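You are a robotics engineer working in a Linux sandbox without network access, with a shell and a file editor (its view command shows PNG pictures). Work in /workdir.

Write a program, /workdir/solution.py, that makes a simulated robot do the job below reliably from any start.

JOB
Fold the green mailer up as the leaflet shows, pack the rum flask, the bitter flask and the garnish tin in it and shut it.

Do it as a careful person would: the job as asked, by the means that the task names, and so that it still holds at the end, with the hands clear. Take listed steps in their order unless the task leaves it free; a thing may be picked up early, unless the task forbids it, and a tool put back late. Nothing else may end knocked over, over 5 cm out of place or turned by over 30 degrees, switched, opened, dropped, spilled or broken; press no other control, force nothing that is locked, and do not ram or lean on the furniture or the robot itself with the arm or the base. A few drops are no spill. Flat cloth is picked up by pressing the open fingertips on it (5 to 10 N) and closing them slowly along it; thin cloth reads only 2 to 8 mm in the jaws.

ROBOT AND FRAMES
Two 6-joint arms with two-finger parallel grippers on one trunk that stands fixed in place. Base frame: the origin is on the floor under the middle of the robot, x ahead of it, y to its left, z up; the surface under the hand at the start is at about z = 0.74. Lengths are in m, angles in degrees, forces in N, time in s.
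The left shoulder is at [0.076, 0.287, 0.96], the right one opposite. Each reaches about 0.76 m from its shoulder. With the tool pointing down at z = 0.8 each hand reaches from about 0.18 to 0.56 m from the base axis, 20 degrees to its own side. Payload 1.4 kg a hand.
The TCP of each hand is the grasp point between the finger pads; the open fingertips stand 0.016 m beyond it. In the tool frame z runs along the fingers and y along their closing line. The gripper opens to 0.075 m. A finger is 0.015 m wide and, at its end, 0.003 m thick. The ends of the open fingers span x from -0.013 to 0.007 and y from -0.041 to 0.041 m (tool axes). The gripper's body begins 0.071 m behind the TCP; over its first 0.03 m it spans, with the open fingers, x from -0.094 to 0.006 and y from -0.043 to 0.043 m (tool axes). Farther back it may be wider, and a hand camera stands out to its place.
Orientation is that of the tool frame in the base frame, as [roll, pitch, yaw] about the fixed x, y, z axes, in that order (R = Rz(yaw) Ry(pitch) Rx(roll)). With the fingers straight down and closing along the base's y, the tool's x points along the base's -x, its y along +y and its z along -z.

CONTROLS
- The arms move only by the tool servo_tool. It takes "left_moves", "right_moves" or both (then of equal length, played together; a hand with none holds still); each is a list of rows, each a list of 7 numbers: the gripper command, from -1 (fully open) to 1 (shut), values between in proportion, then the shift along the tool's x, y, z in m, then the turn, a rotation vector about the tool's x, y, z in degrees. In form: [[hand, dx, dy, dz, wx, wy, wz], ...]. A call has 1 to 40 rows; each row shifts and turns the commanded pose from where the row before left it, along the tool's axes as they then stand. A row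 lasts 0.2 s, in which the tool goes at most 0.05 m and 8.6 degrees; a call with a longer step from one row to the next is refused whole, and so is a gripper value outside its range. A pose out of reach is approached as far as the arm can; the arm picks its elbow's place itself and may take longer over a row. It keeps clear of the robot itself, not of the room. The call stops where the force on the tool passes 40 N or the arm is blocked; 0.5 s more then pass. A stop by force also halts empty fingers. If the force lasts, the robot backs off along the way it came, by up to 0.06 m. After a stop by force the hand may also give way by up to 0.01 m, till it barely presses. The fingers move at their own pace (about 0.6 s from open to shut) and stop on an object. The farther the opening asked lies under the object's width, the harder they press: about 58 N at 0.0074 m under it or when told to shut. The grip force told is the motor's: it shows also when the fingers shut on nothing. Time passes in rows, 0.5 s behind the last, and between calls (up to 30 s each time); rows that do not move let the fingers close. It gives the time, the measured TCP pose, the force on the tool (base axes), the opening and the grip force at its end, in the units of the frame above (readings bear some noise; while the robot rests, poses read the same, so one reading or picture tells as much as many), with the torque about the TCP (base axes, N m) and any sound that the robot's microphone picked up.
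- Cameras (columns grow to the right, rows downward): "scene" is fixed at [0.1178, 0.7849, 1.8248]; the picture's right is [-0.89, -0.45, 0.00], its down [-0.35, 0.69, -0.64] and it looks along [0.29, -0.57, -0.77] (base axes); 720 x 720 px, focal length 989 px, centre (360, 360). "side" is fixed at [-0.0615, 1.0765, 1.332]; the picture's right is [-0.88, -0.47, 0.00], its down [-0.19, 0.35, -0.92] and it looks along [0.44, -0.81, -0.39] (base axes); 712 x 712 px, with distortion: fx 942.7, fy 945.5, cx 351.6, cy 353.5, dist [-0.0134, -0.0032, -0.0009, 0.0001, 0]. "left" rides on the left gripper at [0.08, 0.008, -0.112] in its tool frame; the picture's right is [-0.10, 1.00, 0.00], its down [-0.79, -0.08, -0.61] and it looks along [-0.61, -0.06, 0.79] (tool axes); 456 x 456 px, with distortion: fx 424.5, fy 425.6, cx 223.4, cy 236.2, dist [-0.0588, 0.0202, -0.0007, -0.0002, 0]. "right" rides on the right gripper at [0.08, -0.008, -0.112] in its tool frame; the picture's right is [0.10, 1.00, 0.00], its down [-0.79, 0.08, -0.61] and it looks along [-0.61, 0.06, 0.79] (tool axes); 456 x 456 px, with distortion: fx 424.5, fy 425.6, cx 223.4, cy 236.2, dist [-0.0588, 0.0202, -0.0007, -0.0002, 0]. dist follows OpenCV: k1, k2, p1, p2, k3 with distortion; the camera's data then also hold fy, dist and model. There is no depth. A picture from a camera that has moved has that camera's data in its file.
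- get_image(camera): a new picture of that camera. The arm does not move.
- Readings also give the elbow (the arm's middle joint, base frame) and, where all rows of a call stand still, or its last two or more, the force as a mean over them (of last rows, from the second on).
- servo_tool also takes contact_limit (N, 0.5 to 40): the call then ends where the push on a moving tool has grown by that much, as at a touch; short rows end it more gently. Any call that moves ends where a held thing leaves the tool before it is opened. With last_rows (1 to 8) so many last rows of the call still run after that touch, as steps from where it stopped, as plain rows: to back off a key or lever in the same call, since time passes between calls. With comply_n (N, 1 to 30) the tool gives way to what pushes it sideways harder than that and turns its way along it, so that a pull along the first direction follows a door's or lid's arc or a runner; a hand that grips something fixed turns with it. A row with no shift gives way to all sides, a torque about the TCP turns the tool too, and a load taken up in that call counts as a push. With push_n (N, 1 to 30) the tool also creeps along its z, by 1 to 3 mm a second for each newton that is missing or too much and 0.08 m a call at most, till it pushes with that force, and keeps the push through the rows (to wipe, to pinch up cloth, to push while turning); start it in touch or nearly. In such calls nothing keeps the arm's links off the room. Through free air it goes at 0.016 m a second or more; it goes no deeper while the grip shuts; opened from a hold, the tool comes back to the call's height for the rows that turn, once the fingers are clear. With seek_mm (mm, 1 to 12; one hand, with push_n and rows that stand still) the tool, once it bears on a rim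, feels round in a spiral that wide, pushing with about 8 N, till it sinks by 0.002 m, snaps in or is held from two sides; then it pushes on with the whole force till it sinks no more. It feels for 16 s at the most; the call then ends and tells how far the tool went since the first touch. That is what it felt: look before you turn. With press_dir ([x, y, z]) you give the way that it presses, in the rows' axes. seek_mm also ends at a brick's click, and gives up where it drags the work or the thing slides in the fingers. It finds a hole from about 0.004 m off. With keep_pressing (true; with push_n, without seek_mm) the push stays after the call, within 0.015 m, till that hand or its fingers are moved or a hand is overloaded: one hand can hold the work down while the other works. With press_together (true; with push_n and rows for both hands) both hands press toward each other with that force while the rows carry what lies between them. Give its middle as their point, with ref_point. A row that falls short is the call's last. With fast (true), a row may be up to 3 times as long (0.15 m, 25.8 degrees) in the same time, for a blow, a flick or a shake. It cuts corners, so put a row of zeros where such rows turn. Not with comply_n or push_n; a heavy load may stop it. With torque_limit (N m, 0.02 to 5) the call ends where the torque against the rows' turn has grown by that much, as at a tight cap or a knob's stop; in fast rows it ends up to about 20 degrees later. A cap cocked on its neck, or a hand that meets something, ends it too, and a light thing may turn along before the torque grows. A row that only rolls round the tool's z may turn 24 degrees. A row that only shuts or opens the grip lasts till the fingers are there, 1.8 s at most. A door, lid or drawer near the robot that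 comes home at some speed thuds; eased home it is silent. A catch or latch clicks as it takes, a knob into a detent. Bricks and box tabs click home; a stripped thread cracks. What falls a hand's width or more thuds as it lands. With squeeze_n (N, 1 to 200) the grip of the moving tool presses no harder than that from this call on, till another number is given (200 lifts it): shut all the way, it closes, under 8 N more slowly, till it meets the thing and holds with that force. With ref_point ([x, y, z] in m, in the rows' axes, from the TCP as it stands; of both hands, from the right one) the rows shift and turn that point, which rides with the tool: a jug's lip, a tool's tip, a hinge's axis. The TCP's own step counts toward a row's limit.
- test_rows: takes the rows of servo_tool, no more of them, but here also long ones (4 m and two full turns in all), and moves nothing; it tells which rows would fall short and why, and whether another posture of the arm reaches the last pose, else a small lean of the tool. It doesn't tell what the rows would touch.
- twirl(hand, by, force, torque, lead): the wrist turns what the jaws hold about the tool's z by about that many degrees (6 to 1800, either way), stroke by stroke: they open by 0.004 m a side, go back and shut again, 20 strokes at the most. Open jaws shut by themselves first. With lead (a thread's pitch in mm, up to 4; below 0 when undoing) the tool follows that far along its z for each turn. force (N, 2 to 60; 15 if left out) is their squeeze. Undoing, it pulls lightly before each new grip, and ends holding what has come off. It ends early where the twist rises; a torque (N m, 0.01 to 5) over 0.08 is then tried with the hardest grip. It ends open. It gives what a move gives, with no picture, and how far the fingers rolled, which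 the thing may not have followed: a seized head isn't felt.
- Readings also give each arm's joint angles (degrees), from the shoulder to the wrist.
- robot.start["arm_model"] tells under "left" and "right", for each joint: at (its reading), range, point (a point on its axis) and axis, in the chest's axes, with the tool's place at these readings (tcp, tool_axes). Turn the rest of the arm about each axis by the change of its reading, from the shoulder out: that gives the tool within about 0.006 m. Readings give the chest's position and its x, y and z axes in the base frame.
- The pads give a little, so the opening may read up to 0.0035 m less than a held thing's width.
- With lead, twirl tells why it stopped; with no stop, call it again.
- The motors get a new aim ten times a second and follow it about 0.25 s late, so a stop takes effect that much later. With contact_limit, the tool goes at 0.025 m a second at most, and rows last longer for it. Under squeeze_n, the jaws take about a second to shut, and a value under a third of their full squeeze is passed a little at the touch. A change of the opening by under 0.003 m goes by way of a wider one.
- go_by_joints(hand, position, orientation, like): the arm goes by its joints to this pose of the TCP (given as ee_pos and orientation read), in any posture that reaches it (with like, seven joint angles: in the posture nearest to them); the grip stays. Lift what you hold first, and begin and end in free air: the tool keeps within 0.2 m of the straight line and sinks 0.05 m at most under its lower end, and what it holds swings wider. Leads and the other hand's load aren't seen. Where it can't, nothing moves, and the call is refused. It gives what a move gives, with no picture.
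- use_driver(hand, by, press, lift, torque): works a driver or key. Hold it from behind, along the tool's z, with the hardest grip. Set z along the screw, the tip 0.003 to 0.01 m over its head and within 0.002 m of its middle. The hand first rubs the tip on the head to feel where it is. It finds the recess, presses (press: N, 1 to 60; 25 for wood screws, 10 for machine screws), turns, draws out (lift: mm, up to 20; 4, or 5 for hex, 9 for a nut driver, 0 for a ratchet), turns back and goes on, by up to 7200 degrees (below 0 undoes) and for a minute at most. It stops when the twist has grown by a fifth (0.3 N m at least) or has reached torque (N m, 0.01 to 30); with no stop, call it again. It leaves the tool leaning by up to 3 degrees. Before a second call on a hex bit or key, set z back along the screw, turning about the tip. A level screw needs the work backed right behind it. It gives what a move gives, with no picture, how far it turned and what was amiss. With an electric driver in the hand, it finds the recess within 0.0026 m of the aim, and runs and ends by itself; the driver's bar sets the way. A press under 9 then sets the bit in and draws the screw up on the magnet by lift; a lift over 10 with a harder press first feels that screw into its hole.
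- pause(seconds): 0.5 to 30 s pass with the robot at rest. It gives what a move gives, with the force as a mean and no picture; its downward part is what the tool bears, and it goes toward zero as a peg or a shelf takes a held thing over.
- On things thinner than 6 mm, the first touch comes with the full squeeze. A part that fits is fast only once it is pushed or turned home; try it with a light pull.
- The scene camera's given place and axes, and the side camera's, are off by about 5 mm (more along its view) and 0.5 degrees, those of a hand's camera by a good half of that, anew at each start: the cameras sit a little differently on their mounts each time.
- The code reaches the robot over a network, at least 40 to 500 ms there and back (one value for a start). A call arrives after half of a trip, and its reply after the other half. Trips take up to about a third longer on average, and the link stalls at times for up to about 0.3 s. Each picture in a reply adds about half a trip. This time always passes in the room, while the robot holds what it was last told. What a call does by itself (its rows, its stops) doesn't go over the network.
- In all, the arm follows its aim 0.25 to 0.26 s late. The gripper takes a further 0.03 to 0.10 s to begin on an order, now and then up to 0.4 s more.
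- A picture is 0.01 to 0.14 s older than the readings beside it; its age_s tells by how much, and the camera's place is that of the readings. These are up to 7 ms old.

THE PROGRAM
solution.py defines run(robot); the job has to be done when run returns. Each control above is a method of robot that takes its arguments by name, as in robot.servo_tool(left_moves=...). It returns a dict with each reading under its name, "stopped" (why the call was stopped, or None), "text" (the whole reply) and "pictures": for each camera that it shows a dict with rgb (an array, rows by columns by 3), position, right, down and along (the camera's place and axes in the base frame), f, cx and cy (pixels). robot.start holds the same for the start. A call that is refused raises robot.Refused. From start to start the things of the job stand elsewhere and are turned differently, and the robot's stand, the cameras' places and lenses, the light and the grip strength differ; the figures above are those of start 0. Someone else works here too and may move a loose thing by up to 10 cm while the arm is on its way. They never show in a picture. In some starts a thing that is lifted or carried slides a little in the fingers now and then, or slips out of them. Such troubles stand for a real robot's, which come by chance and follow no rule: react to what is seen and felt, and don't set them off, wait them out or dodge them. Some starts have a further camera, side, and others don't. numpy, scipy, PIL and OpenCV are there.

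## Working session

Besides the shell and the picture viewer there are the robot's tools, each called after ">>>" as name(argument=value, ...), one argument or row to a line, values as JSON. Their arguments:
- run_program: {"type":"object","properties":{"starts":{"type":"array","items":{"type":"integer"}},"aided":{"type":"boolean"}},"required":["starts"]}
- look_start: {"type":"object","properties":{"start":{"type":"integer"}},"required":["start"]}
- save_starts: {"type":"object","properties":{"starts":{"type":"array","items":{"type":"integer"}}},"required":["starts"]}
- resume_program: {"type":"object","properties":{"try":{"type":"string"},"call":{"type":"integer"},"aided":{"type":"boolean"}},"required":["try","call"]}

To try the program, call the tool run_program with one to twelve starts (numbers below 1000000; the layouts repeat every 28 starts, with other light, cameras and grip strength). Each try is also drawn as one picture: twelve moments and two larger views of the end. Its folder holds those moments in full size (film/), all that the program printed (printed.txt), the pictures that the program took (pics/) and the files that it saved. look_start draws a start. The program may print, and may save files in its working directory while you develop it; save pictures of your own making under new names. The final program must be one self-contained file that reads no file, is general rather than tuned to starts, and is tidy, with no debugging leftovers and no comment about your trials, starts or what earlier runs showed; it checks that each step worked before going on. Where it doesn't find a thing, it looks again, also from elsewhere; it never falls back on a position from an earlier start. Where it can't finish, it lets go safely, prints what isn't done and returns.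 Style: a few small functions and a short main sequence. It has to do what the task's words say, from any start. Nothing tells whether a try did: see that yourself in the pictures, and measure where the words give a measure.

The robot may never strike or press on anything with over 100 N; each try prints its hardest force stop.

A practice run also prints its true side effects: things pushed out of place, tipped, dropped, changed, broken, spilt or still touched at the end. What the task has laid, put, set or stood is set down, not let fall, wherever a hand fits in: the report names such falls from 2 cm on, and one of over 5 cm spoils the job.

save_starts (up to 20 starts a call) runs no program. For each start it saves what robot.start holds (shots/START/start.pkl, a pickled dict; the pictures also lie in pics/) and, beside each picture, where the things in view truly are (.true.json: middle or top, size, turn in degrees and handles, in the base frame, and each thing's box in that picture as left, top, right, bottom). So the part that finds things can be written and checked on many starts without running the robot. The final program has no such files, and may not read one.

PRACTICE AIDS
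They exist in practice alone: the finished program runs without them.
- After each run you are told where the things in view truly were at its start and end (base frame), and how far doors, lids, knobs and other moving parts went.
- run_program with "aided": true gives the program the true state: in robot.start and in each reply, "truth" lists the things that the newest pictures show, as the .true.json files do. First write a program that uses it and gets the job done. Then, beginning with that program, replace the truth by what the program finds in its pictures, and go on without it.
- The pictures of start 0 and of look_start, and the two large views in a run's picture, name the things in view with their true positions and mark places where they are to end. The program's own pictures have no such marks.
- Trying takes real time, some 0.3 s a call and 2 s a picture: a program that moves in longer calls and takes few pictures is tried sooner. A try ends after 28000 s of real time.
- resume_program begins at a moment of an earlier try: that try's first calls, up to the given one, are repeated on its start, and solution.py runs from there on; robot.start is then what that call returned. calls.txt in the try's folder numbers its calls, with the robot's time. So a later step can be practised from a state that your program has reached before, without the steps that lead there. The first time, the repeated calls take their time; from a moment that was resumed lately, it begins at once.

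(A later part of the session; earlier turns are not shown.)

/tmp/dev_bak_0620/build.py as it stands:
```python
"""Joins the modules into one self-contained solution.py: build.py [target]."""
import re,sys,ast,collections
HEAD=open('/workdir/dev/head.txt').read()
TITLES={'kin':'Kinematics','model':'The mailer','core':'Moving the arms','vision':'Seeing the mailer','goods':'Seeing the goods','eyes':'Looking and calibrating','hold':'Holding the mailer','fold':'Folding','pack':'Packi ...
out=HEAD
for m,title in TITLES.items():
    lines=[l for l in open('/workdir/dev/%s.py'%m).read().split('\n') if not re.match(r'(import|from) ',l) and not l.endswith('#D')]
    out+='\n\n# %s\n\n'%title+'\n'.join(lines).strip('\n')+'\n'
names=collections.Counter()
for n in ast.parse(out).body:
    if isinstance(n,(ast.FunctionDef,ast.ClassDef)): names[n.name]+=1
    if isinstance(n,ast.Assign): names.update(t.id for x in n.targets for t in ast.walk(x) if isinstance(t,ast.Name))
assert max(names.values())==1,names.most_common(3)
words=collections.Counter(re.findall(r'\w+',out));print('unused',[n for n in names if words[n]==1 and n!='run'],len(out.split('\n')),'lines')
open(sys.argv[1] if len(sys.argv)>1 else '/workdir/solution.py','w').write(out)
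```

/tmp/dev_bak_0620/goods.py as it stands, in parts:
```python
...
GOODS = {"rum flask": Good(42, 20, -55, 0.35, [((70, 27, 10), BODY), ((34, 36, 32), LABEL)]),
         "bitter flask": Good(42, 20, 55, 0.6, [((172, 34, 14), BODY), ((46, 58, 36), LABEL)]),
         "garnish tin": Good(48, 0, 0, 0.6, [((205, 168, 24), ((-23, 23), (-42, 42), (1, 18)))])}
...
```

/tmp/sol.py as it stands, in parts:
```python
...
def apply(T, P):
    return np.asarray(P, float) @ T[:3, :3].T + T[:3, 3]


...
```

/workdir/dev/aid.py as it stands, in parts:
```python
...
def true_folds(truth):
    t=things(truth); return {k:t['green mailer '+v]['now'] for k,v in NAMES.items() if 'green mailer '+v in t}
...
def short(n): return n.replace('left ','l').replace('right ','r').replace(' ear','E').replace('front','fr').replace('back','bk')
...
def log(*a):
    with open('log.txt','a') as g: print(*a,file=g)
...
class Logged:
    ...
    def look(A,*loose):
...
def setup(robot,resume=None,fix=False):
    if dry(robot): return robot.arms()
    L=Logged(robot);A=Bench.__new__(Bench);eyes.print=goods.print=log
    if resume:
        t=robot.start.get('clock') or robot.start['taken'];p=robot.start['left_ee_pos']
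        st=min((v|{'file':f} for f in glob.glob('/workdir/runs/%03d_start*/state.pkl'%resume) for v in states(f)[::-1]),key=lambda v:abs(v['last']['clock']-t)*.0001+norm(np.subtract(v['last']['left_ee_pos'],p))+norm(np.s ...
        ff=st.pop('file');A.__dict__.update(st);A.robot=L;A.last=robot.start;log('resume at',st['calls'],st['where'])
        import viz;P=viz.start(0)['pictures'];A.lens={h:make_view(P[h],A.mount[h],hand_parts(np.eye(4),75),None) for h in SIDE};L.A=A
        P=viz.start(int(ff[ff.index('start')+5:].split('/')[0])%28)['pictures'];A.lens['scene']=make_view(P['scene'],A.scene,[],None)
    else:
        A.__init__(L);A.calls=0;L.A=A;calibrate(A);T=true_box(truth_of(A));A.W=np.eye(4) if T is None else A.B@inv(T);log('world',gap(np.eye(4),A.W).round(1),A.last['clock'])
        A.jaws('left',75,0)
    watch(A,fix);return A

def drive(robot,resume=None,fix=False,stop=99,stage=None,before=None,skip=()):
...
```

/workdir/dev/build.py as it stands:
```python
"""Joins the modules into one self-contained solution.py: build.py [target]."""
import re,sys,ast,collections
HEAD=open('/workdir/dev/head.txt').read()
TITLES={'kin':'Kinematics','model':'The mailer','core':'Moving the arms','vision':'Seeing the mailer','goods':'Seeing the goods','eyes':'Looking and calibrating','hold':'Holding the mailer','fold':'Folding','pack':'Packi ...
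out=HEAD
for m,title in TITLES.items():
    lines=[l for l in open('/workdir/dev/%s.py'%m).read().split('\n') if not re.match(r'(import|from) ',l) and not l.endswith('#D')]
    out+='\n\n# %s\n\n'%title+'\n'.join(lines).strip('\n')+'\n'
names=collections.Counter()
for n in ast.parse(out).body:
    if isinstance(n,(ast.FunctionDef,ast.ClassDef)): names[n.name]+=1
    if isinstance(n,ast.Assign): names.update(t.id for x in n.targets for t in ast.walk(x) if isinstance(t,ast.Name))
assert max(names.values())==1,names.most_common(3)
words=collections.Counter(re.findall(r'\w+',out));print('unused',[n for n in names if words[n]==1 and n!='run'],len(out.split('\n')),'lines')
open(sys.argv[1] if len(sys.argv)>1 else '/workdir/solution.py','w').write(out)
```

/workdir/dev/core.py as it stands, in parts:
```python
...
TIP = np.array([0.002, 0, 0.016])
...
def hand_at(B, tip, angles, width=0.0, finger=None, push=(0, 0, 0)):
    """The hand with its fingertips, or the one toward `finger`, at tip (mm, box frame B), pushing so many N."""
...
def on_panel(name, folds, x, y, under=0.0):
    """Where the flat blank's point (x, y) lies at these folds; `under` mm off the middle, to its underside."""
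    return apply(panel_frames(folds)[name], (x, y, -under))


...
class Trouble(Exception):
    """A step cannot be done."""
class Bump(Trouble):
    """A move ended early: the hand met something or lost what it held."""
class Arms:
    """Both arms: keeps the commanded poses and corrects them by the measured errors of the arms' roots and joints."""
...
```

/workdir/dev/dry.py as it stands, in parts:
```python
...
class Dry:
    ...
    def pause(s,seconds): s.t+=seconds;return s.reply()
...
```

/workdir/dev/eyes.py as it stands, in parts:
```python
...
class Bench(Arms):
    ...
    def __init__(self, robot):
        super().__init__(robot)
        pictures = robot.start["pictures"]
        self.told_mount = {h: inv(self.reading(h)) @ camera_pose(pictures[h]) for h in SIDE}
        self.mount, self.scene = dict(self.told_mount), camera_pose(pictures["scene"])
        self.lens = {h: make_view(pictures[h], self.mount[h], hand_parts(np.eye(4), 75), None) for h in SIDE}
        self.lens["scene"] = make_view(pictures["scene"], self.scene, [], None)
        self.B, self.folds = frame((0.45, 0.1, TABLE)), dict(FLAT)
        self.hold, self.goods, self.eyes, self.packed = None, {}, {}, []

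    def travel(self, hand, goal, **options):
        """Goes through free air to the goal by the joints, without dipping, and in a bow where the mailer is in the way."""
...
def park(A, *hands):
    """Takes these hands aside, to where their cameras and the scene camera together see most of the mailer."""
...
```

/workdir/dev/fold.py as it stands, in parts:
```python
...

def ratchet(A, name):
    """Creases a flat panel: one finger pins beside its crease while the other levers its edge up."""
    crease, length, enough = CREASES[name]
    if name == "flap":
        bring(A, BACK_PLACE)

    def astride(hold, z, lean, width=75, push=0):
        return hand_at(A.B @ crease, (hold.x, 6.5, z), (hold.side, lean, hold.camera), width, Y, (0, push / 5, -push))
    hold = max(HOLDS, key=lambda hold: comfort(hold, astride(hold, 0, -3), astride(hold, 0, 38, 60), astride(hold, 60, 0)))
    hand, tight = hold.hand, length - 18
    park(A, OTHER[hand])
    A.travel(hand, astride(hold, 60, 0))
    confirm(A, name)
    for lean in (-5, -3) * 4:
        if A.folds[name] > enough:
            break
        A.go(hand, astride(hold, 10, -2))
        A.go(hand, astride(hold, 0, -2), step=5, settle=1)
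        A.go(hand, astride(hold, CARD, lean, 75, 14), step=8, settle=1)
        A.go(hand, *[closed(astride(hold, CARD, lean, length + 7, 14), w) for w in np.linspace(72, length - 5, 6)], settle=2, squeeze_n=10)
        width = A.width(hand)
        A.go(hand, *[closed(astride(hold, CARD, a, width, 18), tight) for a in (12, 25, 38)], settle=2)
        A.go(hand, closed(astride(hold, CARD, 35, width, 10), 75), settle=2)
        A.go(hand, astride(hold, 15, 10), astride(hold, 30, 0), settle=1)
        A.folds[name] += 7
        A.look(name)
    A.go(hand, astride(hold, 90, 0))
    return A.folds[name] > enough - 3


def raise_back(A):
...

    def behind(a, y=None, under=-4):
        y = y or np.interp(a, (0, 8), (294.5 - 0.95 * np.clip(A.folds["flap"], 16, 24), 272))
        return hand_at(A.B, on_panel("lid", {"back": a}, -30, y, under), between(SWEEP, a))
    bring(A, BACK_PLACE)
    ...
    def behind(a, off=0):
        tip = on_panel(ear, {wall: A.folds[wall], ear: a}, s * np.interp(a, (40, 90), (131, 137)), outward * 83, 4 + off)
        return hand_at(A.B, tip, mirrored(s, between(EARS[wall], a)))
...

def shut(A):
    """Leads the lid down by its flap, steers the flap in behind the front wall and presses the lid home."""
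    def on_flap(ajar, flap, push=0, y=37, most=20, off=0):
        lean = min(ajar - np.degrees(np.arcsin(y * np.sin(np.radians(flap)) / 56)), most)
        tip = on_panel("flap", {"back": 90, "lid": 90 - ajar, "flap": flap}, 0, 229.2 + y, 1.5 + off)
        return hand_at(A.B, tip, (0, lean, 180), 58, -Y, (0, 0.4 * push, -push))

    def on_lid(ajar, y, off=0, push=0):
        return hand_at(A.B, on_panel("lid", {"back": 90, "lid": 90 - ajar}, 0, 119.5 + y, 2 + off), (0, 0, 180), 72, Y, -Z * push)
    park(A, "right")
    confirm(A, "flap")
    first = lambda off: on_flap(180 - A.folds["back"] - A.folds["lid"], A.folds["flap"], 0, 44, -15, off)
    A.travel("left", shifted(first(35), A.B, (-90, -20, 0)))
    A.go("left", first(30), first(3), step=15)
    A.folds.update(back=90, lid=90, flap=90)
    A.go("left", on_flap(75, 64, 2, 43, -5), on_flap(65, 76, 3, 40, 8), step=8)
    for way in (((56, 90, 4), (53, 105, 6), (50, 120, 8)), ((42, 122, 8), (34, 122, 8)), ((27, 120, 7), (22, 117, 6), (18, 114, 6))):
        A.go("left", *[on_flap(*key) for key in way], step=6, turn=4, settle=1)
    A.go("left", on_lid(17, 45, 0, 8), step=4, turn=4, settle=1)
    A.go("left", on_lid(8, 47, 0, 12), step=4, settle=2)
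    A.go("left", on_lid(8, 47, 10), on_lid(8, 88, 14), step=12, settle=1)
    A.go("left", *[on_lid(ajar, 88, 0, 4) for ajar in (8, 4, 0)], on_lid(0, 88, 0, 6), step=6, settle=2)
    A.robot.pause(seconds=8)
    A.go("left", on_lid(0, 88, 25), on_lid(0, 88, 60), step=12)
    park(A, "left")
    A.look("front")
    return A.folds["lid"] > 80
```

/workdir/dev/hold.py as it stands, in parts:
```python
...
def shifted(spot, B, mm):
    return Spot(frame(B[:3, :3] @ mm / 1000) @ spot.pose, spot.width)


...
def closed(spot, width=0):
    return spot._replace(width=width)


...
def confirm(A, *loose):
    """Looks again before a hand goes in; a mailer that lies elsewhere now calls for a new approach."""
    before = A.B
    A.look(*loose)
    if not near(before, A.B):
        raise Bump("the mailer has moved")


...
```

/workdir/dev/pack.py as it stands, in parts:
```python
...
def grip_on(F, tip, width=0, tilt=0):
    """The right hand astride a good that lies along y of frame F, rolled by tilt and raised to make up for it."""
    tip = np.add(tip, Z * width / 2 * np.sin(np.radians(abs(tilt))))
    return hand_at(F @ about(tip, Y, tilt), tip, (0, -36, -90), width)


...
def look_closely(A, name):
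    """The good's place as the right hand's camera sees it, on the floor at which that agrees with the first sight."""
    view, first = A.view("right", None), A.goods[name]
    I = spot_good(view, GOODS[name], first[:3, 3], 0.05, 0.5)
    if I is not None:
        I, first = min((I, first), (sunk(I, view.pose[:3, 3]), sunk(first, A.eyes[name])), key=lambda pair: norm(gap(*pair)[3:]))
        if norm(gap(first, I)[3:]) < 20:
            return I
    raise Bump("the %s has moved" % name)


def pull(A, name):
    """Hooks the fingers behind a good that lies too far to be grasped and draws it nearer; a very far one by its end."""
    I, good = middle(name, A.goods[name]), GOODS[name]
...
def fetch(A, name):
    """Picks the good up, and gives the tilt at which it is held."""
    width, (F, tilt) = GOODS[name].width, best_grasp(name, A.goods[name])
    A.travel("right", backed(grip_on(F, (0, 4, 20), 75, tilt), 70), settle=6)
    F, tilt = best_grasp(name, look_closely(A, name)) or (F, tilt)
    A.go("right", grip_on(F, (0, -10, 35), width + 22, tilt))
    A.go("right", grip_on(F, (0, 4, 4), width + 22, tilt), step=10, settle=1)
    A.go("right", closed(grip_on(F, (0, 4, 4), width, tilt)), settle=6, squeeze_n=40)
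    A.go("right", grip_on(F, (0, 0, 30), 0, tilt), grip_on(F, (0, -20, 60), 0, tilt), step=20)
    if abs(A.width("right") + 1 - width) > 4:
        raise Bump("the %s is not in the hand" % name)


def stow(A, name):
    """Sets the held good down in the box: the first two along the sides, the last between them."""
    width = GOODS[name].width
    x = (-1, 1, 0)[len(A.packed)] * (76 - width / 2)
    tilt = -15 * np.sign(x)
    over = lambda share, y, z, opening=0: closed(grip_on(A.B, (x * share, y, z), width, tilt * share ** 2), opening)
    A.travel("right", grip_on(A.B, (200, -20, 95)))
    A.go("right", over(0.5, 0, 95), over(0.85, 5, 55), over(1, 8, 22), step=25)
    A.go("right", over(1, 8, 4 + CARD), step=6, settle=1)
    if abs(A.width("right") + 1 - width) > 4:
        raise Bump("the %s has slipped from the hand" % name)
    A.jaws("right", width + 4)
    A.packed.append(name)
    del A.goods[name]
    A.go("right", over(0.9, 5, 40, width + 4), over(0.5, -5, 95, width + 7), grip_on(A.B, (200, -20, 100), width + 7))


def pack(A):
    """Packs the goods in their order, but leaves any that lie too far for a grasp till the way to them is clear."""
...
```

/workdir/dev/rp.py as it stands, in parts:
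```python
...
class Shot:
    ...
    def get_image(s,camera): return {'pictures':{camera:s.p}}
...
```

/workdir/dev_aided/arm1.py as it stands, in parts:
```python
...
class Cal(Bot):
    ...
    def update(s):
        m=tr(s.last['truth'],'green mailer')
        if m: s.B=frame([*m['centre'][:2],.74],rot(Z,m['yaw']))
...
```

```bash
cd /workdir; python3 - <<'E'
import re
p='dev/fold.py';s=open(p).read()
s=s.replace('''        A.go(hand, astride(hold, 0, -2), step=5, settle=1)
        A.go(hand, astride(hold, CARD, lean, 75, 14), step=8, settle=1)
        A.go(hand, *[closed(astride(hold, CARD, lean, length + 7, 14), w) for w in np.linspace(72, length - 5, 6)], settle=2, squeeze_n=10)
        width = A.width(hand)
        A.go(hand, *[closed(astride(hold, CARD, a, width, 18), tight) for a in (12, 25, 38)], settle=2)
        A.go(hand, closed(astride(hold, CARD, 35, width, 10), 75), settle=2)
''','''        A.go(hand, astride(hold, 0, -2), step=5, settle=1)
        push = 240 / (13 + max(4, A.last[hand + "_wrist_force"][2]))
        A.go(hand, astride(hold, CARD, lean, 75, push), step=8, settle=1)
        A.go(hand, *[closed(astride(hold, CARD, lean, length + 7, push), w) for w in np.linspace(72, length - 5, 6)], settle=2, squeeze_n=10)
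        width = A.width(hand)
        A.go(hand, *[closed(astride(hold, CARD, a, width, push + 4), tight) for a in (12, 25, 38)], settle=2)
        A.go(hand, closed(astride(hold, CARD, 35, width, push - 4), 75), settle=2)
''')
s=s.replace('''    def behind(a, y=None, under=-4):
        y = y or np.interp(a, (0, 8), (294.5 - 0.95 * np.clip(A.folds["flap"], 16, 24), 272))
''','''    def behind(a, y=None, under=None):
        flap = np.clip(A.folds["flap"], 16, 24)
        y, under = y or np.interp(a, (0, 8), (294.5 - 0.95 * flap, 272)), under or np.interp(a, (0, 8), (4 - flap / 2, -4))
''')
open(p,'w').write(s)
p='dev/pack.py';s=open(p).read()
s=s.replace('''    """The good's place as the right hand's camera sees it, on the floor at which that agrees with the first sight."""
    view, first = A.view("right", None), A.goods[name]
''','''    """The good's place as the right hand's camera sees it, on the floor at which that agrees with the first sight.

    Glare can hide a good from that camera; the first sight then counts once it has been the same twice."""
    view, first = A.view("right", None), A.goods[name]
''')
s=s.replace('''            return I
    raise Bump("the %s has moved" % name)
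''','''            return I
    sight, A.doubted = A.doubted, A.goods[name][:3, 3]
    if norm(sight - A.doubted) > 0.006:
        raise Bump("the %s may have moved" % name)
    return A.goods[name]
''')
s=s.replace('''    A.go("right", grip_on(F, (0, -10, 35), width + 22, tilt))
''','''    A.travel("right", grip_on(F, (0, -10, 35), width + 22, tilt), settle=1)
''')
s=s.replace('''    """Sets the held good down in the box: the first two along the sides, the last between them."""
    width = GOODS[name].width
    x = (-1, 1, 0)[len(A.packed)] * (76 - width / 2)
    tilt = -15 * np.sign(x)
    over = lambda share, y, z, opening=0: closed(grip_on(A.B, (x * share, y, z), width, tilt * share ** 2), opening)
    A.travel("right", grip_on(A.B, (200, -20, 95)))
    A.go("right", over(0.5, 0, 95), over(0.85, 5, 55), over(1, 8, 22), step=25)
    A.go("right", over(1, 8, 4 + CARD), step=6, settle=1)
''','''    """Sets the held good down in the box, from left to right, clear of where the wings and the flap will hang."""
    width, side = GOODS[name].width, len(A.packed) - 1
    x = side * (74 - width / 2) if side else GOODS[A.packed[0]].width - 61 + width / 2
    wide = 1 + 0.11 * (side > 0)
    over = lambda share, y, z, opening=0: closed(grip_on(A.B, (x * share, y, z), width, -15 * side * min(share, 1) ** 2), opening)
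    A.travel("right", grip_on(A.B, (200, -20, 95)))
    A.go("right", over(0.5, 0, 95), over(0.85, 5, 55), over(wide, 7, 25), step=25, settle=1)
    A.go("right", over(wide, 7, 12), over(1, 7, 9), over(1, 7, 4 + CARD), step=6, settle=1)
''')
open(p,'w').write(s)
p='dev/eyes.py';s=open(p).read()
s=s.replace("self.hold, self.goods, self.eyes, self.packed = None, {}, {}, []","self.hold, self.goods, self.eyes, self.packed, self.doubted = None, {}, {}, [], np.zeros(3)")
open(p,'w').write(s)
E
cat > solution.py <<'E'
import sys
sys.path[:0]=['/workdir/dev','/workdir']
from aid import *
import main
def run(robot):
    plain=Arms.go
    def go(A,*a,**k):
        plain(A,*a,**k)
        for c in ('scene','right','left'): A.robot.get_image(camera=c)
        log('      ',*['%s=%.0f'%(short(n),v) for n,v in true_folds(A.robot.truth).items() if 'ear' not in n])
        if A.calls>548: raise Trouble('enough')
    Arms.go=go
    drive(robot,resume=70,stage=18)
E
sed -n '522,527p' runs/070_start121/calls.txt
```

```text
522 1167.7 s get_image
523 1168.1 s get_image
524 1168.5 s get_image
525 1171.2 s pause
526 1171.5 s get_image
527 1172.0 s get_image
```

>>> resume_program(
  try="070_start121",
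  call=524,
  aided=true,
)

```text
start 121: the program ran to its end; ended at 1197 s after 25 calls; force stops 0; side effects: none; picture: runs/071_start121/film.png
truly, at the start (base frame, m): green mailer middle [0.444, 0.153, 0.741], turned -111.0 degrees; rum flask middle [0.465, -0.206, 0.76], turned 28.0 degrees; green mailer inside top [0.448, 0.152, 0.743], turned -111.0 degrees; bitter flask middle [0.547, -0.164, 0.76], turned 24.0 degrees; garnish tin middle [0.628, -0.121, 0.759], turned 31.0 degrees; green mailer right front ear middle [0.321, 0.071, 0.741], turned to -0.0 degrees (shut 90.0, open 0.0); green mailer front wall middle [0.362, 0.184, 0.741], turned to 0.0 degrees (shut 90.0, open 0.0); green mailer right outer wall middle [0.398, 0.032, 0.741], turned to -0.0 degrees (shut 90.0, open 0.0); green mailer right wall top middle [0.386, -0.001, 0.741], turned to 0.0 degrees (shut 90.0, open 0.0); green mailer right inner wall middle [0.374, -0.033, 0.741], turned to 0.0 degrees (shut 90.0, open 0.0); green mailer right back ear middle [0.483, 0.011, 0.741], turned to 0.0 degrees (shut 90.0, open 0.0); green mailer left front ear middle [0.405, 0.296, 0.741], turned to -0.0 degrees (shut 90.0, open 0.0); green mailer back wall middle [0.527, 0.122, 0.741], turned to -0.0 degrees (shut 90.0, open 0.0); green mailer left outer wall middle [0.49, 0.275, 0.741], turned to -0.0 degrees (shut 90.0, open 0.0); green mailer left wall top middle [0.502, 0.308, 0.741], turned to 0.0 degrees (shut 90.0, open 0.0); green mailer left back ear middle [0.567, 0.235, 0.741], turned to 0.0 degrees (shut 90.0, open 0.0)
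truly, at the end (base frame, m): green mailer middle [0.411, 0.166, 0.741], turned -61.0 degrees; rum flask middle [0.386, 0.226, 0.753], turned 119.0 degrees; green mailer inside top [0.414, 0.168, 0.743], turned -61.0 degrees; bitter flask middle [0.434, 0.116, 0.753], turned -61.0 degrees; garnish tin middle [0.416, 0.172, 0.752], turned 118.0 degrees; green mailer left wall top middle [0.364, 0.249, 0.805], turned to 89.1 degrees (shut 90.0, open 0.0); green mailer left front ear middle [0.336, 0.233, 0.772], turned to 89.5 degrees (shut 90.0, open 0.0); green mailer left outer wall middle [0.363, 0.252, 0.773], turned to 89.5 degrees (shut 90.0, open 0.0); green mailer left inner wall middle [0.366, 0.246, 0.774], turned to 90.3 degrees (shut 90.0, open 0.0); green mailer left back ear middle [0.393, 0.265, 0.773], turned to 89.5 degrees (shut 90.0, open 0.0); green mailer left lid wing middle [0.401, 0.26, 0.86], turned to 89.2 degrees (shut 90.0, open 0.0); green mailer front wall middle [0.361, 0.138, 0.773], turned to 88.2 degrees (shut 90.0, open 0.0); green mailer lid middle [0.464, 0.196, 0.859], turned to 1.6 degrees (shut 90.0, open 0.0); green mailer back wall middle [0.461, 0.194, 0.773], turned to 87.1 degrees (shut 90.0, open 0.0); green mailer tuck flap middle [0.447, 0.186, 0.933], turned to 49.9 degrees (shut 90.0, open 0.0); goods board middle [0.547, -0.164, 0.745], turned -62.0 degrees
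truly, parts that move: green mailer right front ear turns from 90 (shut) to 0 (open) degrees: -0 at the start, -0 to 165.5 on the way, 89.5 at the end; green mailer front wall turns from 90 (shut) to 0 (open) degrees: 0 at the start, 0 to 89.2 on the way, 88.2 at the end; green mailer right outer wall turns from 90 (shut) to 0 (open) degrees: -0 at the start, -0 to 90.4 on the way, 89.6 at the end; green mailer right wall top turns from 90 (shut) to 0 (open) degrees: 0 at the start, 0 to 98.7 on the way, 80.7 at the end; green mailer right inner wall turns from 90 (shut) to 0 (open) degrees: 0 at the start, 0 to 110 on the way, 98.5 at the end; green mailer right back ear turns from 90 (shut) to 0 (open) degrees: 0 at the start, -58.2 to 162.8 on the way, 89.5 at the end; green mailer left front ear turns from 90 (shut) to 0 (open) degrees: -0 at the start, -0 to 162.3 on the way, 89.5 at the end; green mailer back wall turns from 90 (shut) to 0 (open) degrees: -0 at the start, -0.2 to 156.9 on the way, 87.1 at the end
TROUBLE 18 enough
```

```bash
cd /workdir; cut -c1-200 runs/071_start121/log.txt
```

```text
resume at 528 shut:293
== stage 18 shut the lid call 529 t 1176
  look shut:293 v3 n704 sh0.94 err[1.2 1.8 -0.2] bk:87>87(1)/? lid:1>1(1)/? flap:49>50(1)/? !lbkE:94>94(1)/90 !router:83>84(1)/90 !rtop:89>89(1)/81 !rinner:90>90(2)/98
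#533 shut:295 l[-419 2 184]e[-329 -57 -54]F[0 0 0]w57.9 lfrE=90 lbkE=90 lwing=89 louter=90 ltop=89 linner=90 rfrE=90 router=90 rtop=81 rinner=98 
       lwing=89 louter=90 ltop=89 linner=90 router=90 rtop=81 rinner=98
#537 shut:296 l[-329 7 190]e[-329 -50 -24]F[-2 4 1]w57.9 fr=88 bk=87 lid=2 flap=50 
       fr=88 bk=87 lid=2 flap=50 lwing=89 louter=90 ltop=89 linner=90
#541 shut:298 l[-301 -55 147]e[-301 -54 -7]F[0 -2 1]w57.9 
       fr=88 bk=87 lid=2 flap=50 lwing=89 louter=90 ltop=89 linner=90
#545 shut:300 l[-283 -54 96]e[-283 -54 -11]F[-1 -1 1]w57.9 
       fr=88 bk=87 lid=2 flap=50 lwing=89 louter=90 ltop=89 linner=90
#549 shut:300 l[-279 -70 85]e[-279 -62 -3]F[-1 3 -1]w57.9 
       fr=88 bk=87 lid=2 flap=50 lwing=89 louter=90 ltop=89 linner=90
TROUBLE 18 enough
== end 18 call 553
```

```bash
cd /workdir; sed -i "s/for v in states(f)\[::-1\]),key/for v in states(f)[::-1] if v['next']!='servo_tool'),key/" dev/aid.py; grep -c "if v\['next'\]!='servo_tool'" dev/aid.py; sed -i 's/A.calls>548/A.calls>560/' solution.py
```

```text
1
```

>>> resume_program(
  try="070_start121",
  call=524,
  aided=true,
)

```text
start 121: the program ran to its end; ended at 1209 s after 37 calls; force stops 0; side effects: gift box lid is still touched; gift box flap is still touched; picture: runs/072_start121/film.png
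truly, at the start (base frame, m): green mailer middle [0.444, 0.153, 0.741], turned -111.0 degrees; rum flask middle [0.465, -0.206, 0.76], turned 28.0 degrees; green mailer inside top [0.448, 0.152, 0.743], turned -111.0 degrees; bitter flask middle [0.547, -0.164, 0.76], turned 24.0 degrees; garnish tin middle [0.628, -0.121, 0.759], turned 31.0 degrees; green mailer right front ear middle [0.321, 0.071, 0.741], turned to -0.0 degrees (shut 90.0, open 0.0); green mailer front wall middle [0.362, 0.184, 0.741], turned to 0.0 degrees (shut 90.0, open 0.0); green mailer right outer wall middle [0.398, 0.032, 0.741], turned to -0.0 degrees (shut 90.0, open 0.0); green mailer right wall top middle [0.386, -0.001, 0.741], turned to 0.0 degrees (shut 90.0, open 0.0); green mailer right inner wall middle [0.374, -0.033, 0.741], turned to 0.0 degrees (shut 90.0, open 0.0); green mailer right back ear middle [0.483, 0.011, 0.741], turned to 0.0 degrees (shut 90.0, open 0.0); green mailer left front ear middle [0.405, 0.296, 0.741], turned to -0.0 degrees (shut 90.0, open 0.0); green mailer back wall middle [0.527, 0.122, 0.741], turned to -0.0 degrees (shut 90.0, open 0.0); green mailer left outer wall middle [0.49, 0.275, 0.741], turned to -0.0 degrees (shut 90.0, open 0.0); green mailer left wall top middle [0.502, 0.308, 0.741], turned to 0.0 degrees (shut 90.0, open 0.0); green mailer left back ear middle [0.567, 0.235, 0.741], turned to 0.0 degrees (shut 90.0, open 0.0)
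truly, at the end (base frame, m): green mailer middle [0.412, 0.166, 0.741], turned -61.0 degrees; garnish tin middle [0.416, 0.172, 0.752], turned 118.0 degrees; green mailer lid middle [0.413, 0.167, 0.815], turned to 77.7 degrees (shut 90.0, open 0.0); green mailer tuck flap middle [0.366, 0.14, 0.797], turned to 101.2 degrees (shut 90.0, open 0.0); green mailer front wall middle [0.362, 0.138, 0.773], turned to 88.0 degrees (shut 90.0, open 0.0); green mailer back wall middle [0.46, 0.194, 0.773], turned to 91.2 degrees (shut 90.0, open 0.0); green mailer right lid wing middle [0.452, 0.088, 0.792], turned to 88.8 degrees (shut 90.0, open 0.0); green mailer left lid wing middle [0.366, 0.241, 0.792], turned to 89.2 degrees (shut 90.0, open 0.0); green mailer right wall top middle [0.458, 0.083, 0.805], turned to 80.9 degrees (shut 90.0, open 0.0); green mailer left wall top middle [0.365, 0.249, 0.805], turned to 88.9 degrees (shut 90.0, open 0.0); green mailer right outer wall middle [0.46, 0.08, 0.773], turned to 89.6 degrees (shut 90.0, open 0.0); green mailer left outer wall middle [0.363, 0.252, 0.773], turned to 89.6 degrees (shut 90.0, open 0.0); green mailer left back ear middle [0.392, 0.264, 0.771], turned to 89.5 degrees (shut 90.0, open 0.0); goods board middle [0.547, -0.164, 0.745], turned -62.0 degrees
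truly, parts that move: green mailer right front ear turns from 90 (shut) to 0 (open) degrees: -0 at the start, -0 to 89.5 on the way, 89.5 at the end; green mailer front wall turns from 90 (shut) to 0 (open) degrees: 0 at the start, 0 to 88.2 on the way, 88 at the end; green mailer right outer wall turns from 90 (shut) to 0 (open) degrees: -0 at the start, -0 to 89.6 on the way, 89.6 at the end; green mailer right wall top turns from 90 (shut) to 0 (open) degrees: 0 at the start, 0 to 80.9 on the way, 80.9 at the end; green mailer right inner wall turns from 90 (shut) to 0 (open) degrees: 0 at the start, 0 to 98.5 on the way, 98.3 at the end; green mailer right back ear turns from 90 (shut) to 0 (open) degrees: 0 at the start, 0 to 0 on the way, 0 at the end; green mailer left front ear turns from 90 (shut) to 0 (open) degrees: -0 at the start, -0 to -0 on the way, -0 at the end; green mailer back wall turns from 90 (shut) to 0 (open) degrees: -0 at the start, -0 to 91.2 on the way, 91.2 at the end
TROUBLE 18 enough
```

```bash
cd /workdir; cut -c1-200 runs/072_start121/log.txt
```

```text
resume at 527 shut:291
== stage 18 shut the lid call 528 t 1175
  look shut:293 v3 n698 sh0.95 err[1.3 1.6 -0.2] bk:87>87(1)/? lid:1>2(1)/? flap:49>50(1)/50 !lbkE:94>94(1)/90 !rwing:83>83(1)/88 !router:83>84(1)/90 !rtop:89>89(1)/81 !rinner:90>90(2)/98
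#532 shut:295 l[-91 60 238]e[-1 2 0]F[4 4 2]w57.6 fr=88 bk=87 lid=2 flap=50 lbkE=90 lwing=89 louter=90 ltop=89 linner=90 rwing=88 rtop=81 rinner=98 
       fr=88 bk=87 lid=2 flap=50 lwing=89 louter=90 ltop=89 linner=90 rwing=88 rtop=81 rinner=98
#536 shut:296 l[-2 58 214]e[-2 0 0]F[4 4 2]w57.6 router=90 
       bk=87 lid=2 flap=50 lwing=89 louter=90 ltop=89 linner=90 rwing=88 router=90 rtop=81 rinner=98
#540 shut:298 l[-1 2 155]e[-1 3 1]F[-4 -4 2]w58.0 bk=91 lid=21 flap=81 
       fr=88 bk=91 lid=21 flap=81 lwing=89 louter=90 ltop=89 linner=90 rwing=88 router=90 rtop=81 rinner=98
#544 shut:300 l[-4 1 107]e[-4 1 0]F[-2 -5 5]w57.9 lid=38 flap=122 
       fr=88 bk=91 lid=38 flap=122 lwing=89 louter=90 ltop=89 linner=90 rwing=88 router=90 rtop=81
#548 shut:300 l[-4 -6 89]e[-4 2 0]F[3 -1 9]w58.4 lid=53 flap=126 
       fr=88 bk=91 lid=53 flap=126 lwing=89 louter=90 ltop=89 linner=90 rwing=88 router=90 rtop=81
#552 shut:300 l[-2 -13 72]e[-2 5 1]F[1 0 4]w58.0 lid=68 
       fr=88 bk=91 lid=68 flap=126 lwing=89 louter=90 ltop=89 linner=90 rwing=89 router=90 rtop=81 rinner=98
#556 shut:301 l[-2 -18 79]e[-2 4 0]F[-4 -2 6]w70.2 flap=106 rfrE=90 
       fr=88 bk=91 lid=67 flap=106 lwing=89 louter=90 ltop=89 linner=90 rwing=88 router=90 rtop=81 rinner=98
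#560 shut:302 l[-1 -22 72]e[-1 4 -1]F[-1 1 10]w70.5 lid=78 flap=101 
       fr=88 bk=91 lid=78 flap=101 lwing=89 louter=90 ltop=89 rwing=89 router=90 rtop=81
TROUBLE 18 enough
== end 18 call 564
```

```bash
cd /workdir; python3 - <<'E'
p='dev/fold.py';s=open(p).read()
s=s[:s.index('def shut(A):')]+'''def on_lid(A, ajar, y, off=0, push=0):
    """The open left hand on the lid, its rear fingertip y mm from the hinge."""
    tip = on_panel("lid", {"back": 90, "lid": 90 - ajar}, 0, 119.5 + y, 2 + off)
    return hand_at(A.B, tip, (0, 0, 180), 72, Y, -Z * push)


def tuck(A):
    """Leads the lid down between the fingers and steers its flap in behind the front wall, making up for the arm's give."""
    def on_flap(ajar, flap, push=0, y=37, most=20, off=0, lag=0):
        lean = min(ajar - np.degrees(np.arcsin(y * np.sin(np.radians(flap)) / 56)), most)
        tip = on_panel("flap", {"back": 90, "lid": 90 - ajar, "flap": flap}, 0, 229.2 + y, 1.5 + off)
        return hand_at(A.B, tip - Y * lag, (0, lean, 180), 58, -Y, (0, 0.4 * push, -push))
    ajar, lag = 180 - A.folds["back"] - A.folds["lid"], 0
    first = lambda off: on_flap(ajar, A.folds["flap"], 0, 44, -15, off)
    A.travel("left", shifted(first(35), A.B, (-90, -20, 0)))
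    A.go("left", first(30), first(3), step=15)
    for key in [key for key in TUCK if key[0] < max(ajar, 60)]:
        A.go("left", on_flap(*key, lag=lag), step=6, turn=4, settle=1)
        miss = A.tip("left", A.B) - 1000 * apply(inv(A.B) @ on_flap(*key).pose, TIP)
        A.folds.update(back=90, lid=(90 - key[0]) / 2, flap=60)
        if norm(miss) > 13:
            raise Bump("the lid does not come down")
        lag += 0.8 * miss[1]
    A.go("left", on_lid(A, 17, 45, 0, 8), step=4, turn=4, settle=1)
    A.go("left", on_lid(A, 8, 47, 0, 12), step=4, settle=2)
    A.folds.update(lid=75, flap=97)
    A.go("left", on_lid(A, 12, 47, 14), step=12)


def shut(A):
    """Tucks the flap in, unless it is in already, and holds the lid down for a while."""
    park(A, "right")
    confirm(A, "flap")
    if A.folds["lid"] < 58:
        tuck(A)
    else:
        A.travel("left", on_lid(A, 20, 88, 60))
    A.go("left", on_lid(A, 20, 88, 12), step=12, settle=1)
    A.go("left", *[on_lid(A, ajar, 88, 0, 4) for ajar in (8, 4, 0)], on_lid(A, 0, 88, 0, 6), step=6, settle=2)
    A.robot.pause(seconds=8)
    A.folds.update(lid=88, flap=90)
    A.go("left", on_lid(A, 0, 88, 25), on_lid(A, 0, 88, 60), step=12)
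    park(A, "left")
    A.look("front", "flap")
    return A.folds["back"] + A.folds["lid"] > 174 and A.folds["flap"] > 78
'''
s=s.replace('''

def ratchet(A, name):''','''
TUCK = ((75, 64, 2, 43, -5), (65, 76, 3, 40, 8), (56, 90, 4), (53, 105, 6), (50, 118, 8), (45, 121, 8), (40, 121, 8), (34, 121, 8),
        (27, 120, 7), (22, 117, 6), (18, 114, 6))


def ratchet(A, name):''',1).replace("-170)}}\n\nTUCK","-170)}}\nTUCK")
open(p,'w').write(s)
E
sed -n 9,17p dev/fold.py
cat > solution.py <<'E'
import sys
sys.path[:0]=['/workdir/dev','/workdir']
from aid import *
import main,fold
def run(robot):
    plain=Arms.go;n=[0]
    def go(A,*a,**k):
        plain(A,*a,**k)
        if k.get('turn')==4:
            n[0]+=1
            if n[0]==7: raise Bump('test')
    Arms.go=go
    drive(robot,resume=70,stage=18)
E
```

```text
        "front": {0: (22, -30, -135), 60: (22, -38, -135), 90: (40, -33, -128), 120: (50, -32, -125), 150: (52, -15, -98),
                  165: (46, -5, -95)}}
ROLL = ((118, 44, 30, 0), (125, 44, 30, 62), (150, 46, 30, 66), (178, 52, 30, 70), (200, 58, 24, 69), (225, 62, 16, 55),
        (240, 61, 10, 42), (250, 60, 5, 30))
WINGS = {1: {0: (58, -22, -33), 30: (62, -30, -45), 45: (62, -32, -48), 70: (55, -50, -60), 145: (55, -50, -60), 170: (55, -65, -60)},
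         -1: {0: (-55, 10, -195), 30: (-70, -5, -165), 60: (-70, -20, -150), 105: (-65, -20, -165), 125: (-55, -27, -178),
              145: (-40, -40, -170), 165: (-30, -50, -170)}}
TUCK = ((75, 64, 2, 43, -5), (65, 76, 3, 40, 8), (56, 90, 4), (53, 105, 6), (50, 118, 8), (45, 121, 8), (40, 121, 8), (34, 121, 8),
        (27, 120, 7), (22, 117, 6), (18, 114, 6))
```

>>> resume_program(
  try="070_start121",
  call=524,
  aided=true,
)

```text
start 121: the program ran to its end; ended at 1271 s after 49 calls; force stops 0; side effects: none; picture: runs/073_start121/film.png
truly, at the start (base frame, m): green mailer middle [0.444, 0.153, 0.741], turned -111.0 degrees; rum flask middle [0.465, -0.206, 0.76], turned 28.0 degrees; green mailer inside top [0.448, 0.152, 0.743], turned -111.0 degrees; bitter flask middle [0.547, -0.164, 0.76], turned 24.0 degrees; garnish tin middle [0.628, -0.121, 0.759], turned 31.0 degrees; green mailer right front ear middle [0.321, 0.071, 0.741], turned to -0.0 degrees (shut 90.0, open 0.0); green mailer front wall middle [0.362, 0.184, 0.741], turned to 0.0 degrees (shut 90.0, open 0.0); green mailer right outer wall middle [0.398, 0.032, 0.741], turned to -0.0 degrees (shut 90.0, open 0.0); green mailer right wall top middle [0.386, -0.001, 0.741], turned to 0.0 degrees (shut 90.0, open 0.0); green mailer right inner wall middle [0.374, -0.033, 0.741], turned to 0.0 degrees (shut 90.0, open 0.0); green mailer right back ear middle [0.483, 0.011, 0.741], turned to 0.0 degrees (shut 90.0, open 0.0); green mailer left front ear middle [0.405, 0.296, 0.741], turned to -0.0 degrees (shut 90.0, open 0.0); green mailer back wall middle [0.527, 0.122, 0.741], turned to -0.0 degrees (shut 90.0, open 0.0); green mailer left outer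 wall middle [0.49, 0.275, 0.741], turned to -0.0 degrees (shut 90.0, open 0.0); green mailer left wall top middle [0.502, 0.308, 0.741], turned to 0.0 degrees (shut 90.0, open 0.0); green mailer left back ear middle [0.567, 0.235, 0.741], turned to 0.0 degrees (shut 90.0, open 0.0)
truly, at the end (base frame, m): green mailer middle [0.413, 0.167, 0.741], turned -61.0 degrees; garnish tin middle [0.417, 0.173, 0.752], turned 118.0 degrees; green mailer left wall top middle [0.366, 0.25, 0.805], turned to 89.0 degrees (shut 90.0, open 0.0); green mailer left outer wall middle [0.365, 0.253, 0.773], turned to 89.6 degrees (shut 90.0, open 0.0); green mailer left back ear middle [0.393, 0.265, 0.771], turned to 89.5 degrees (shut 90.0, open 0.0); green mailer left inner wall middle [0.368, 0.246, 0.774], turned to 90.4 degrees (shut 90.0, open 0.0); green mailer left lid wing middle [0.37, 0.243, 0.78], turned to 89.1 degrees (shut 90.0, open 0.0); green mailer left front ear middle [0.336, 0.233, 0.774], turned to 89.5 degrees (shut 90.0, open 0.0); goods board middle [0.547, -0.164, 0.745], turned -62.0 degrees; green mailer lid middle [0.413, 0.167, 0.803], turned to 90.3 degrees (shut 90.0, open 0.0); green mailer right front ear middle [0.429, 0.067, 0.774], turned to 89.5 degrees (shut 90.0, open 0.0); green mailer back wall middle [0.462, 0.194, 0.773], turned to 91.2 degrees (shut 90.0, open 0.0); green mailer tuck flap middle [0.366, 0.14, 0.774], turned to 89.1 degrees (shut 90.0, open 0.0); green mailer front wall middle [0.361, 0.137, 0.773], turned to 83.9 degrees (shut 90.0, open 0.0); green mailer right wall top middle [0.459, 0.084, 0.805], turned to 80.8 degrees (shut 90.0, open 0.0); green mailer right outer wall middle [0.461, 0.081, 0.773], turned to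 89.6 degrees (shut 90.0, open 0.0)
truly, parts that move: green mailer right front ear turns from 90 (shut) to 0 (open) degrees: -0 at the start, -0 to 89.5 on the way, 89.5 at the end; green mailer front wall turns from 90 (shut) to 0 (open) degrees: 0 at the start, 0 to 88.2 on the way, 83.9 at the end; green mailer right outer wall turns from 90 (shut) to 0 (open) degrees: -0 at the start, -0 to 89.6 on the way, 89.6 at the end; green mailer right wall top turns from 90 (shut) to 0 (open) degrees: 0 at the start, 0 to 80.8 on the way, 80.8 at the end; green mailer right inner wall turns from 90 (shut) to 0 (open) degrees: 0 at the start, 0 to 98.5 on the way, 98.4 at the end; green mailer right back ear turns from 90 (shut) to 0 (open) degrees: 0 at the start, 0 to 0 on the way, 0 at the end; green mailer left front ear turns from 90 (shut) to 0 (open) degrees: -0 at the start, -0 to 89.5 on the way, 89.5 at the end; green mailer back wall turns from 90 (shut) to 0 (open) degrees: -0 at the start, -0 to 91.2 on the way, 91.2 at the end
While trying to shut the lid: test.
```

```bash
cd /workdir; cut -c1-170 runs/073_start121/log.txt | head -64
```

```text
resume at 527 shut:291
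== stage 18 shut the lid call 528 t 1175
  look shut:317 v3 n701 sh0.95 err[1.2 1.6 -0.2] bk:87>87(1)/? lid:1>1(1)/? flap:49>50(1)/50 !lbkE:94>94(1)/90 !rwing:83>83(1)/88 !router:83>84(1)/90 !rtop:89>89(1)/81 !r
#532 tuck:299 l[-91 60 239]e[-1 2 1]F[1 2 1]w57.6 fr=88 bk=87 lid=2 flap=50 lbkE=90 lwing=89 louter=90 ltop=89 linner=90 rwing=88 rtop=81 rinner=98 
#533 tuck:300 l[-1 58 214]e[-1 0 0]F[5 3 2]w57.6 router=90 
#534 tuck:302 l[0 22 184]e[0 7 1]F[1 0 2]w58.2 bk=90 lid=12 flap=69 
#535 tuck:302 l[-2 -1 155]e[-2 5 1]F[-5 -4 2]w57.9 lid=23 flap=78 
#536 tuck:302 l[-3 -12 129]e[-3 1 1]F[-3 -5 2]w58.6 lid=34 flap=87 rfrE=90 
#537 tuck:302 l[-4 -10 119]e[-4 -2 2]F[1 -2 7]w58.7 lid=39 flap=97 
#538 tuck:302 l[-4 1 108]e[-4 1 0]F[-2 -5 4]w58.7 flap=118 
#539 tuck:302 l[-3 0 101]e[-3 3 0]F[-3 -2 5]w58.4 lid=44 flap=124 
#540 tuck:302 l[-3 -4 95]e[-3 5 0]F[2 1 6]w58.4 lid=50 
While trying to shut the lid: test.
#541 get_clear:20 l[-4 -5 96]e[-1 -1 1]F[-1 -2 0]w74.9 lid=43 flap=111 
#542 get_clear:21 l[-4 1 185]e[-1 0 0]F[-4 -3 -1]w74.9 lid=23 flap=68 
#543 get_clear:20 r[327 -296 183]e[0 1 -1]F[-1 -1 0]w75.1 
#544 get_clear:21 r[347 -313 265]e[1 1 -2]F[-4 -2 -3]w75.1 
#545  l[-418 5 185]e[-1 1 1]F[0 1 2]w74.9 
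#546  r[327 -295 185]e[0 1 0]F[1 0 1]w75.1 
  look  v3 n685 sh0.92 err[0.8 0.6 -0.6] fr:88>90(1)/? bk:90>91(1)/? lid:22>22(1)/? flap:60>69(1)/68 !lbkE:94>94(1)/90 !rwing:83>83(1)/88 !router:83>84(1)/90 !rtop:89>89(
  look shut:317 v3 n692 sh0.91 err[0.7 0.9 -0.6] bk:91>92(1)/? lid:22>22(1)/? flap:69>71(1)/68 !lbkE:94>94(1)/90 !rwing:83>83(1)/88 !router:83>84(1)/90 !rtop:89>89(1)/81 
#553 tuck:299 l[-91 -26 205]e[-1 0 0]F[-2 -1 -2]w57.9 
#554 tuck:300 l[0 -4 174]e[0 0 1]F[-1 -1 1]w57.9 
#555 tuck:302 l[-2 2 153]e[-2 2 0]F[-1 -2 0]w58.3 flap=80 
#556 tuck:302 l[-2 -7 128]e[-2 3 -1]F[0 -3 3]w58.2 lid=32 flap=95 
#557 tuck:302 l[-2 -5 115]e[-2 3 -2]F[4 2 3]w58.3 lid=37 flap=108 
#558 tuck:302 l[-3 0 106]e[-3 4 -2]F[-2 -6 4]w58.3 lid=40 flap=121 
#559 tuck:302 l[-2 -1 100]e[-2 6 -1]F[1 -2 5]w58.7 lid=44 flap=124 
#560 tuck:302 l[-3 -5 95]e[-3 7 -1]F[3 0 5]w58.7 lid=50 
#561 tuck:302 l[-2 -8 88]e[-2 7 -1]F[3 0 4]w58.7 lid=56 
#562 tuck:302 l[-1 -12 80]e[-1 8 -1]F[1 0 3]w58.5 lid=62 
#563 tuck:302 l[-2 -14 77]e[-2 9 1]F[-3 -1 4]w55.5 lid=64 flap=127 
#564 tuck:302 l[0 -17 72]e[0 10 1]F[2 2 1]w57.8 lid=67 flap=122 
#565 tuck:308 l[-1 -22 78]e[-1 0 -2]F[-2 -1 5]w70.1 fr=84 lid=72 flap=99 
#566 tuck:309 l[-1 -26 68]e[-1 -1 -5]F[-4 1 4]w70.4 lid=87 flap=92 
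#567 tuck:311 l[-1 -22 88]e[-1 0 -1]F[0 -1 -1]w70.3 lid=62 flap=100 
#568 shut:322 l[-1 -57 107]e[-1 1 -1]F[3 2 0]w70.3 
#569 shut:323 l[-1 -67 65]e[-1 0 -2]F[-3 0 2]w70.3 lid=90 flap=89 
#571 shut:326 l[-2 -67 125]e[-2 1 -1]F[0 0 -2]w70.3 
#572 shut:327 l[-353 27 184]e[-1 0 0]F[0 1 0]w75.0 
  look shut:328 v3 n693 sh0.91 err[0.5 0.7 -0.2] fr:90>86(1)/84 bk:90>90(1)/91 lid:88>88(1)/90 flap:90>90(12)/89 !lbkE:94>94(1)/90 !router:83>86(1)/90 !rtop:89>89(1)/81
== end 19 call 576
```

```bash
cd /workdir; python3 - <<'E'
p='dev/fold.py';s=open(p).read()
s=s.replace('''    A.go("left", on_lid(A, 12, 47, 14), step=12)
''','''    A.go("left", on_lid(A, 8, 47, 10), on_lid(A, 8, 88, 15), step=12, settle=1)
''')
s=s.replace('''        A.travel("left", on_lid(A, 20, 88, 60))
    A.go("left", on_lid(A, 20, 88, 12), step=12, settle=1)
''','''        A.travel("left", on_lid(A, 30, 88, 40))
        A.go("left", on_lid(A, 30, 88, 5), step=12)
''')
open(p,'w').write(s)
E
timeout 300 python3 dev/dry.py 7 23 2>&1 | tail -12 | cut -c1-220; python3 dev/build.py; wc -l solution.py; python3 -m pyflakes solution.py 2>&1 | head
```

```text
== 7 319 calls 776 s l-35/0/180 l-35/0/180 l-35/0/180
   fold_ear:135 rtrunk:-6 | ease:-1 | ltrunk:3
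   fold_ear:136 rtrunk:-2
   fold_ear:134T ease:-4
   reach_behind_lid:92<stand_back:149T ease:2
   fold_wing:262 ease:-2
   fold_wing:263 r/rwing:2
   fold_wing:265 l/lwing:1
   crease_flap:276 ease:-1
== 23 320 calls 798 s l-35/0/180 l-35/0/180 l-35/0/180
   overbend_back:114 ease:2
   fold_wing:267T ltrunk:1
unused [] 1425 lines
1424 solution.py
python3.13: No module named pyflakes
```

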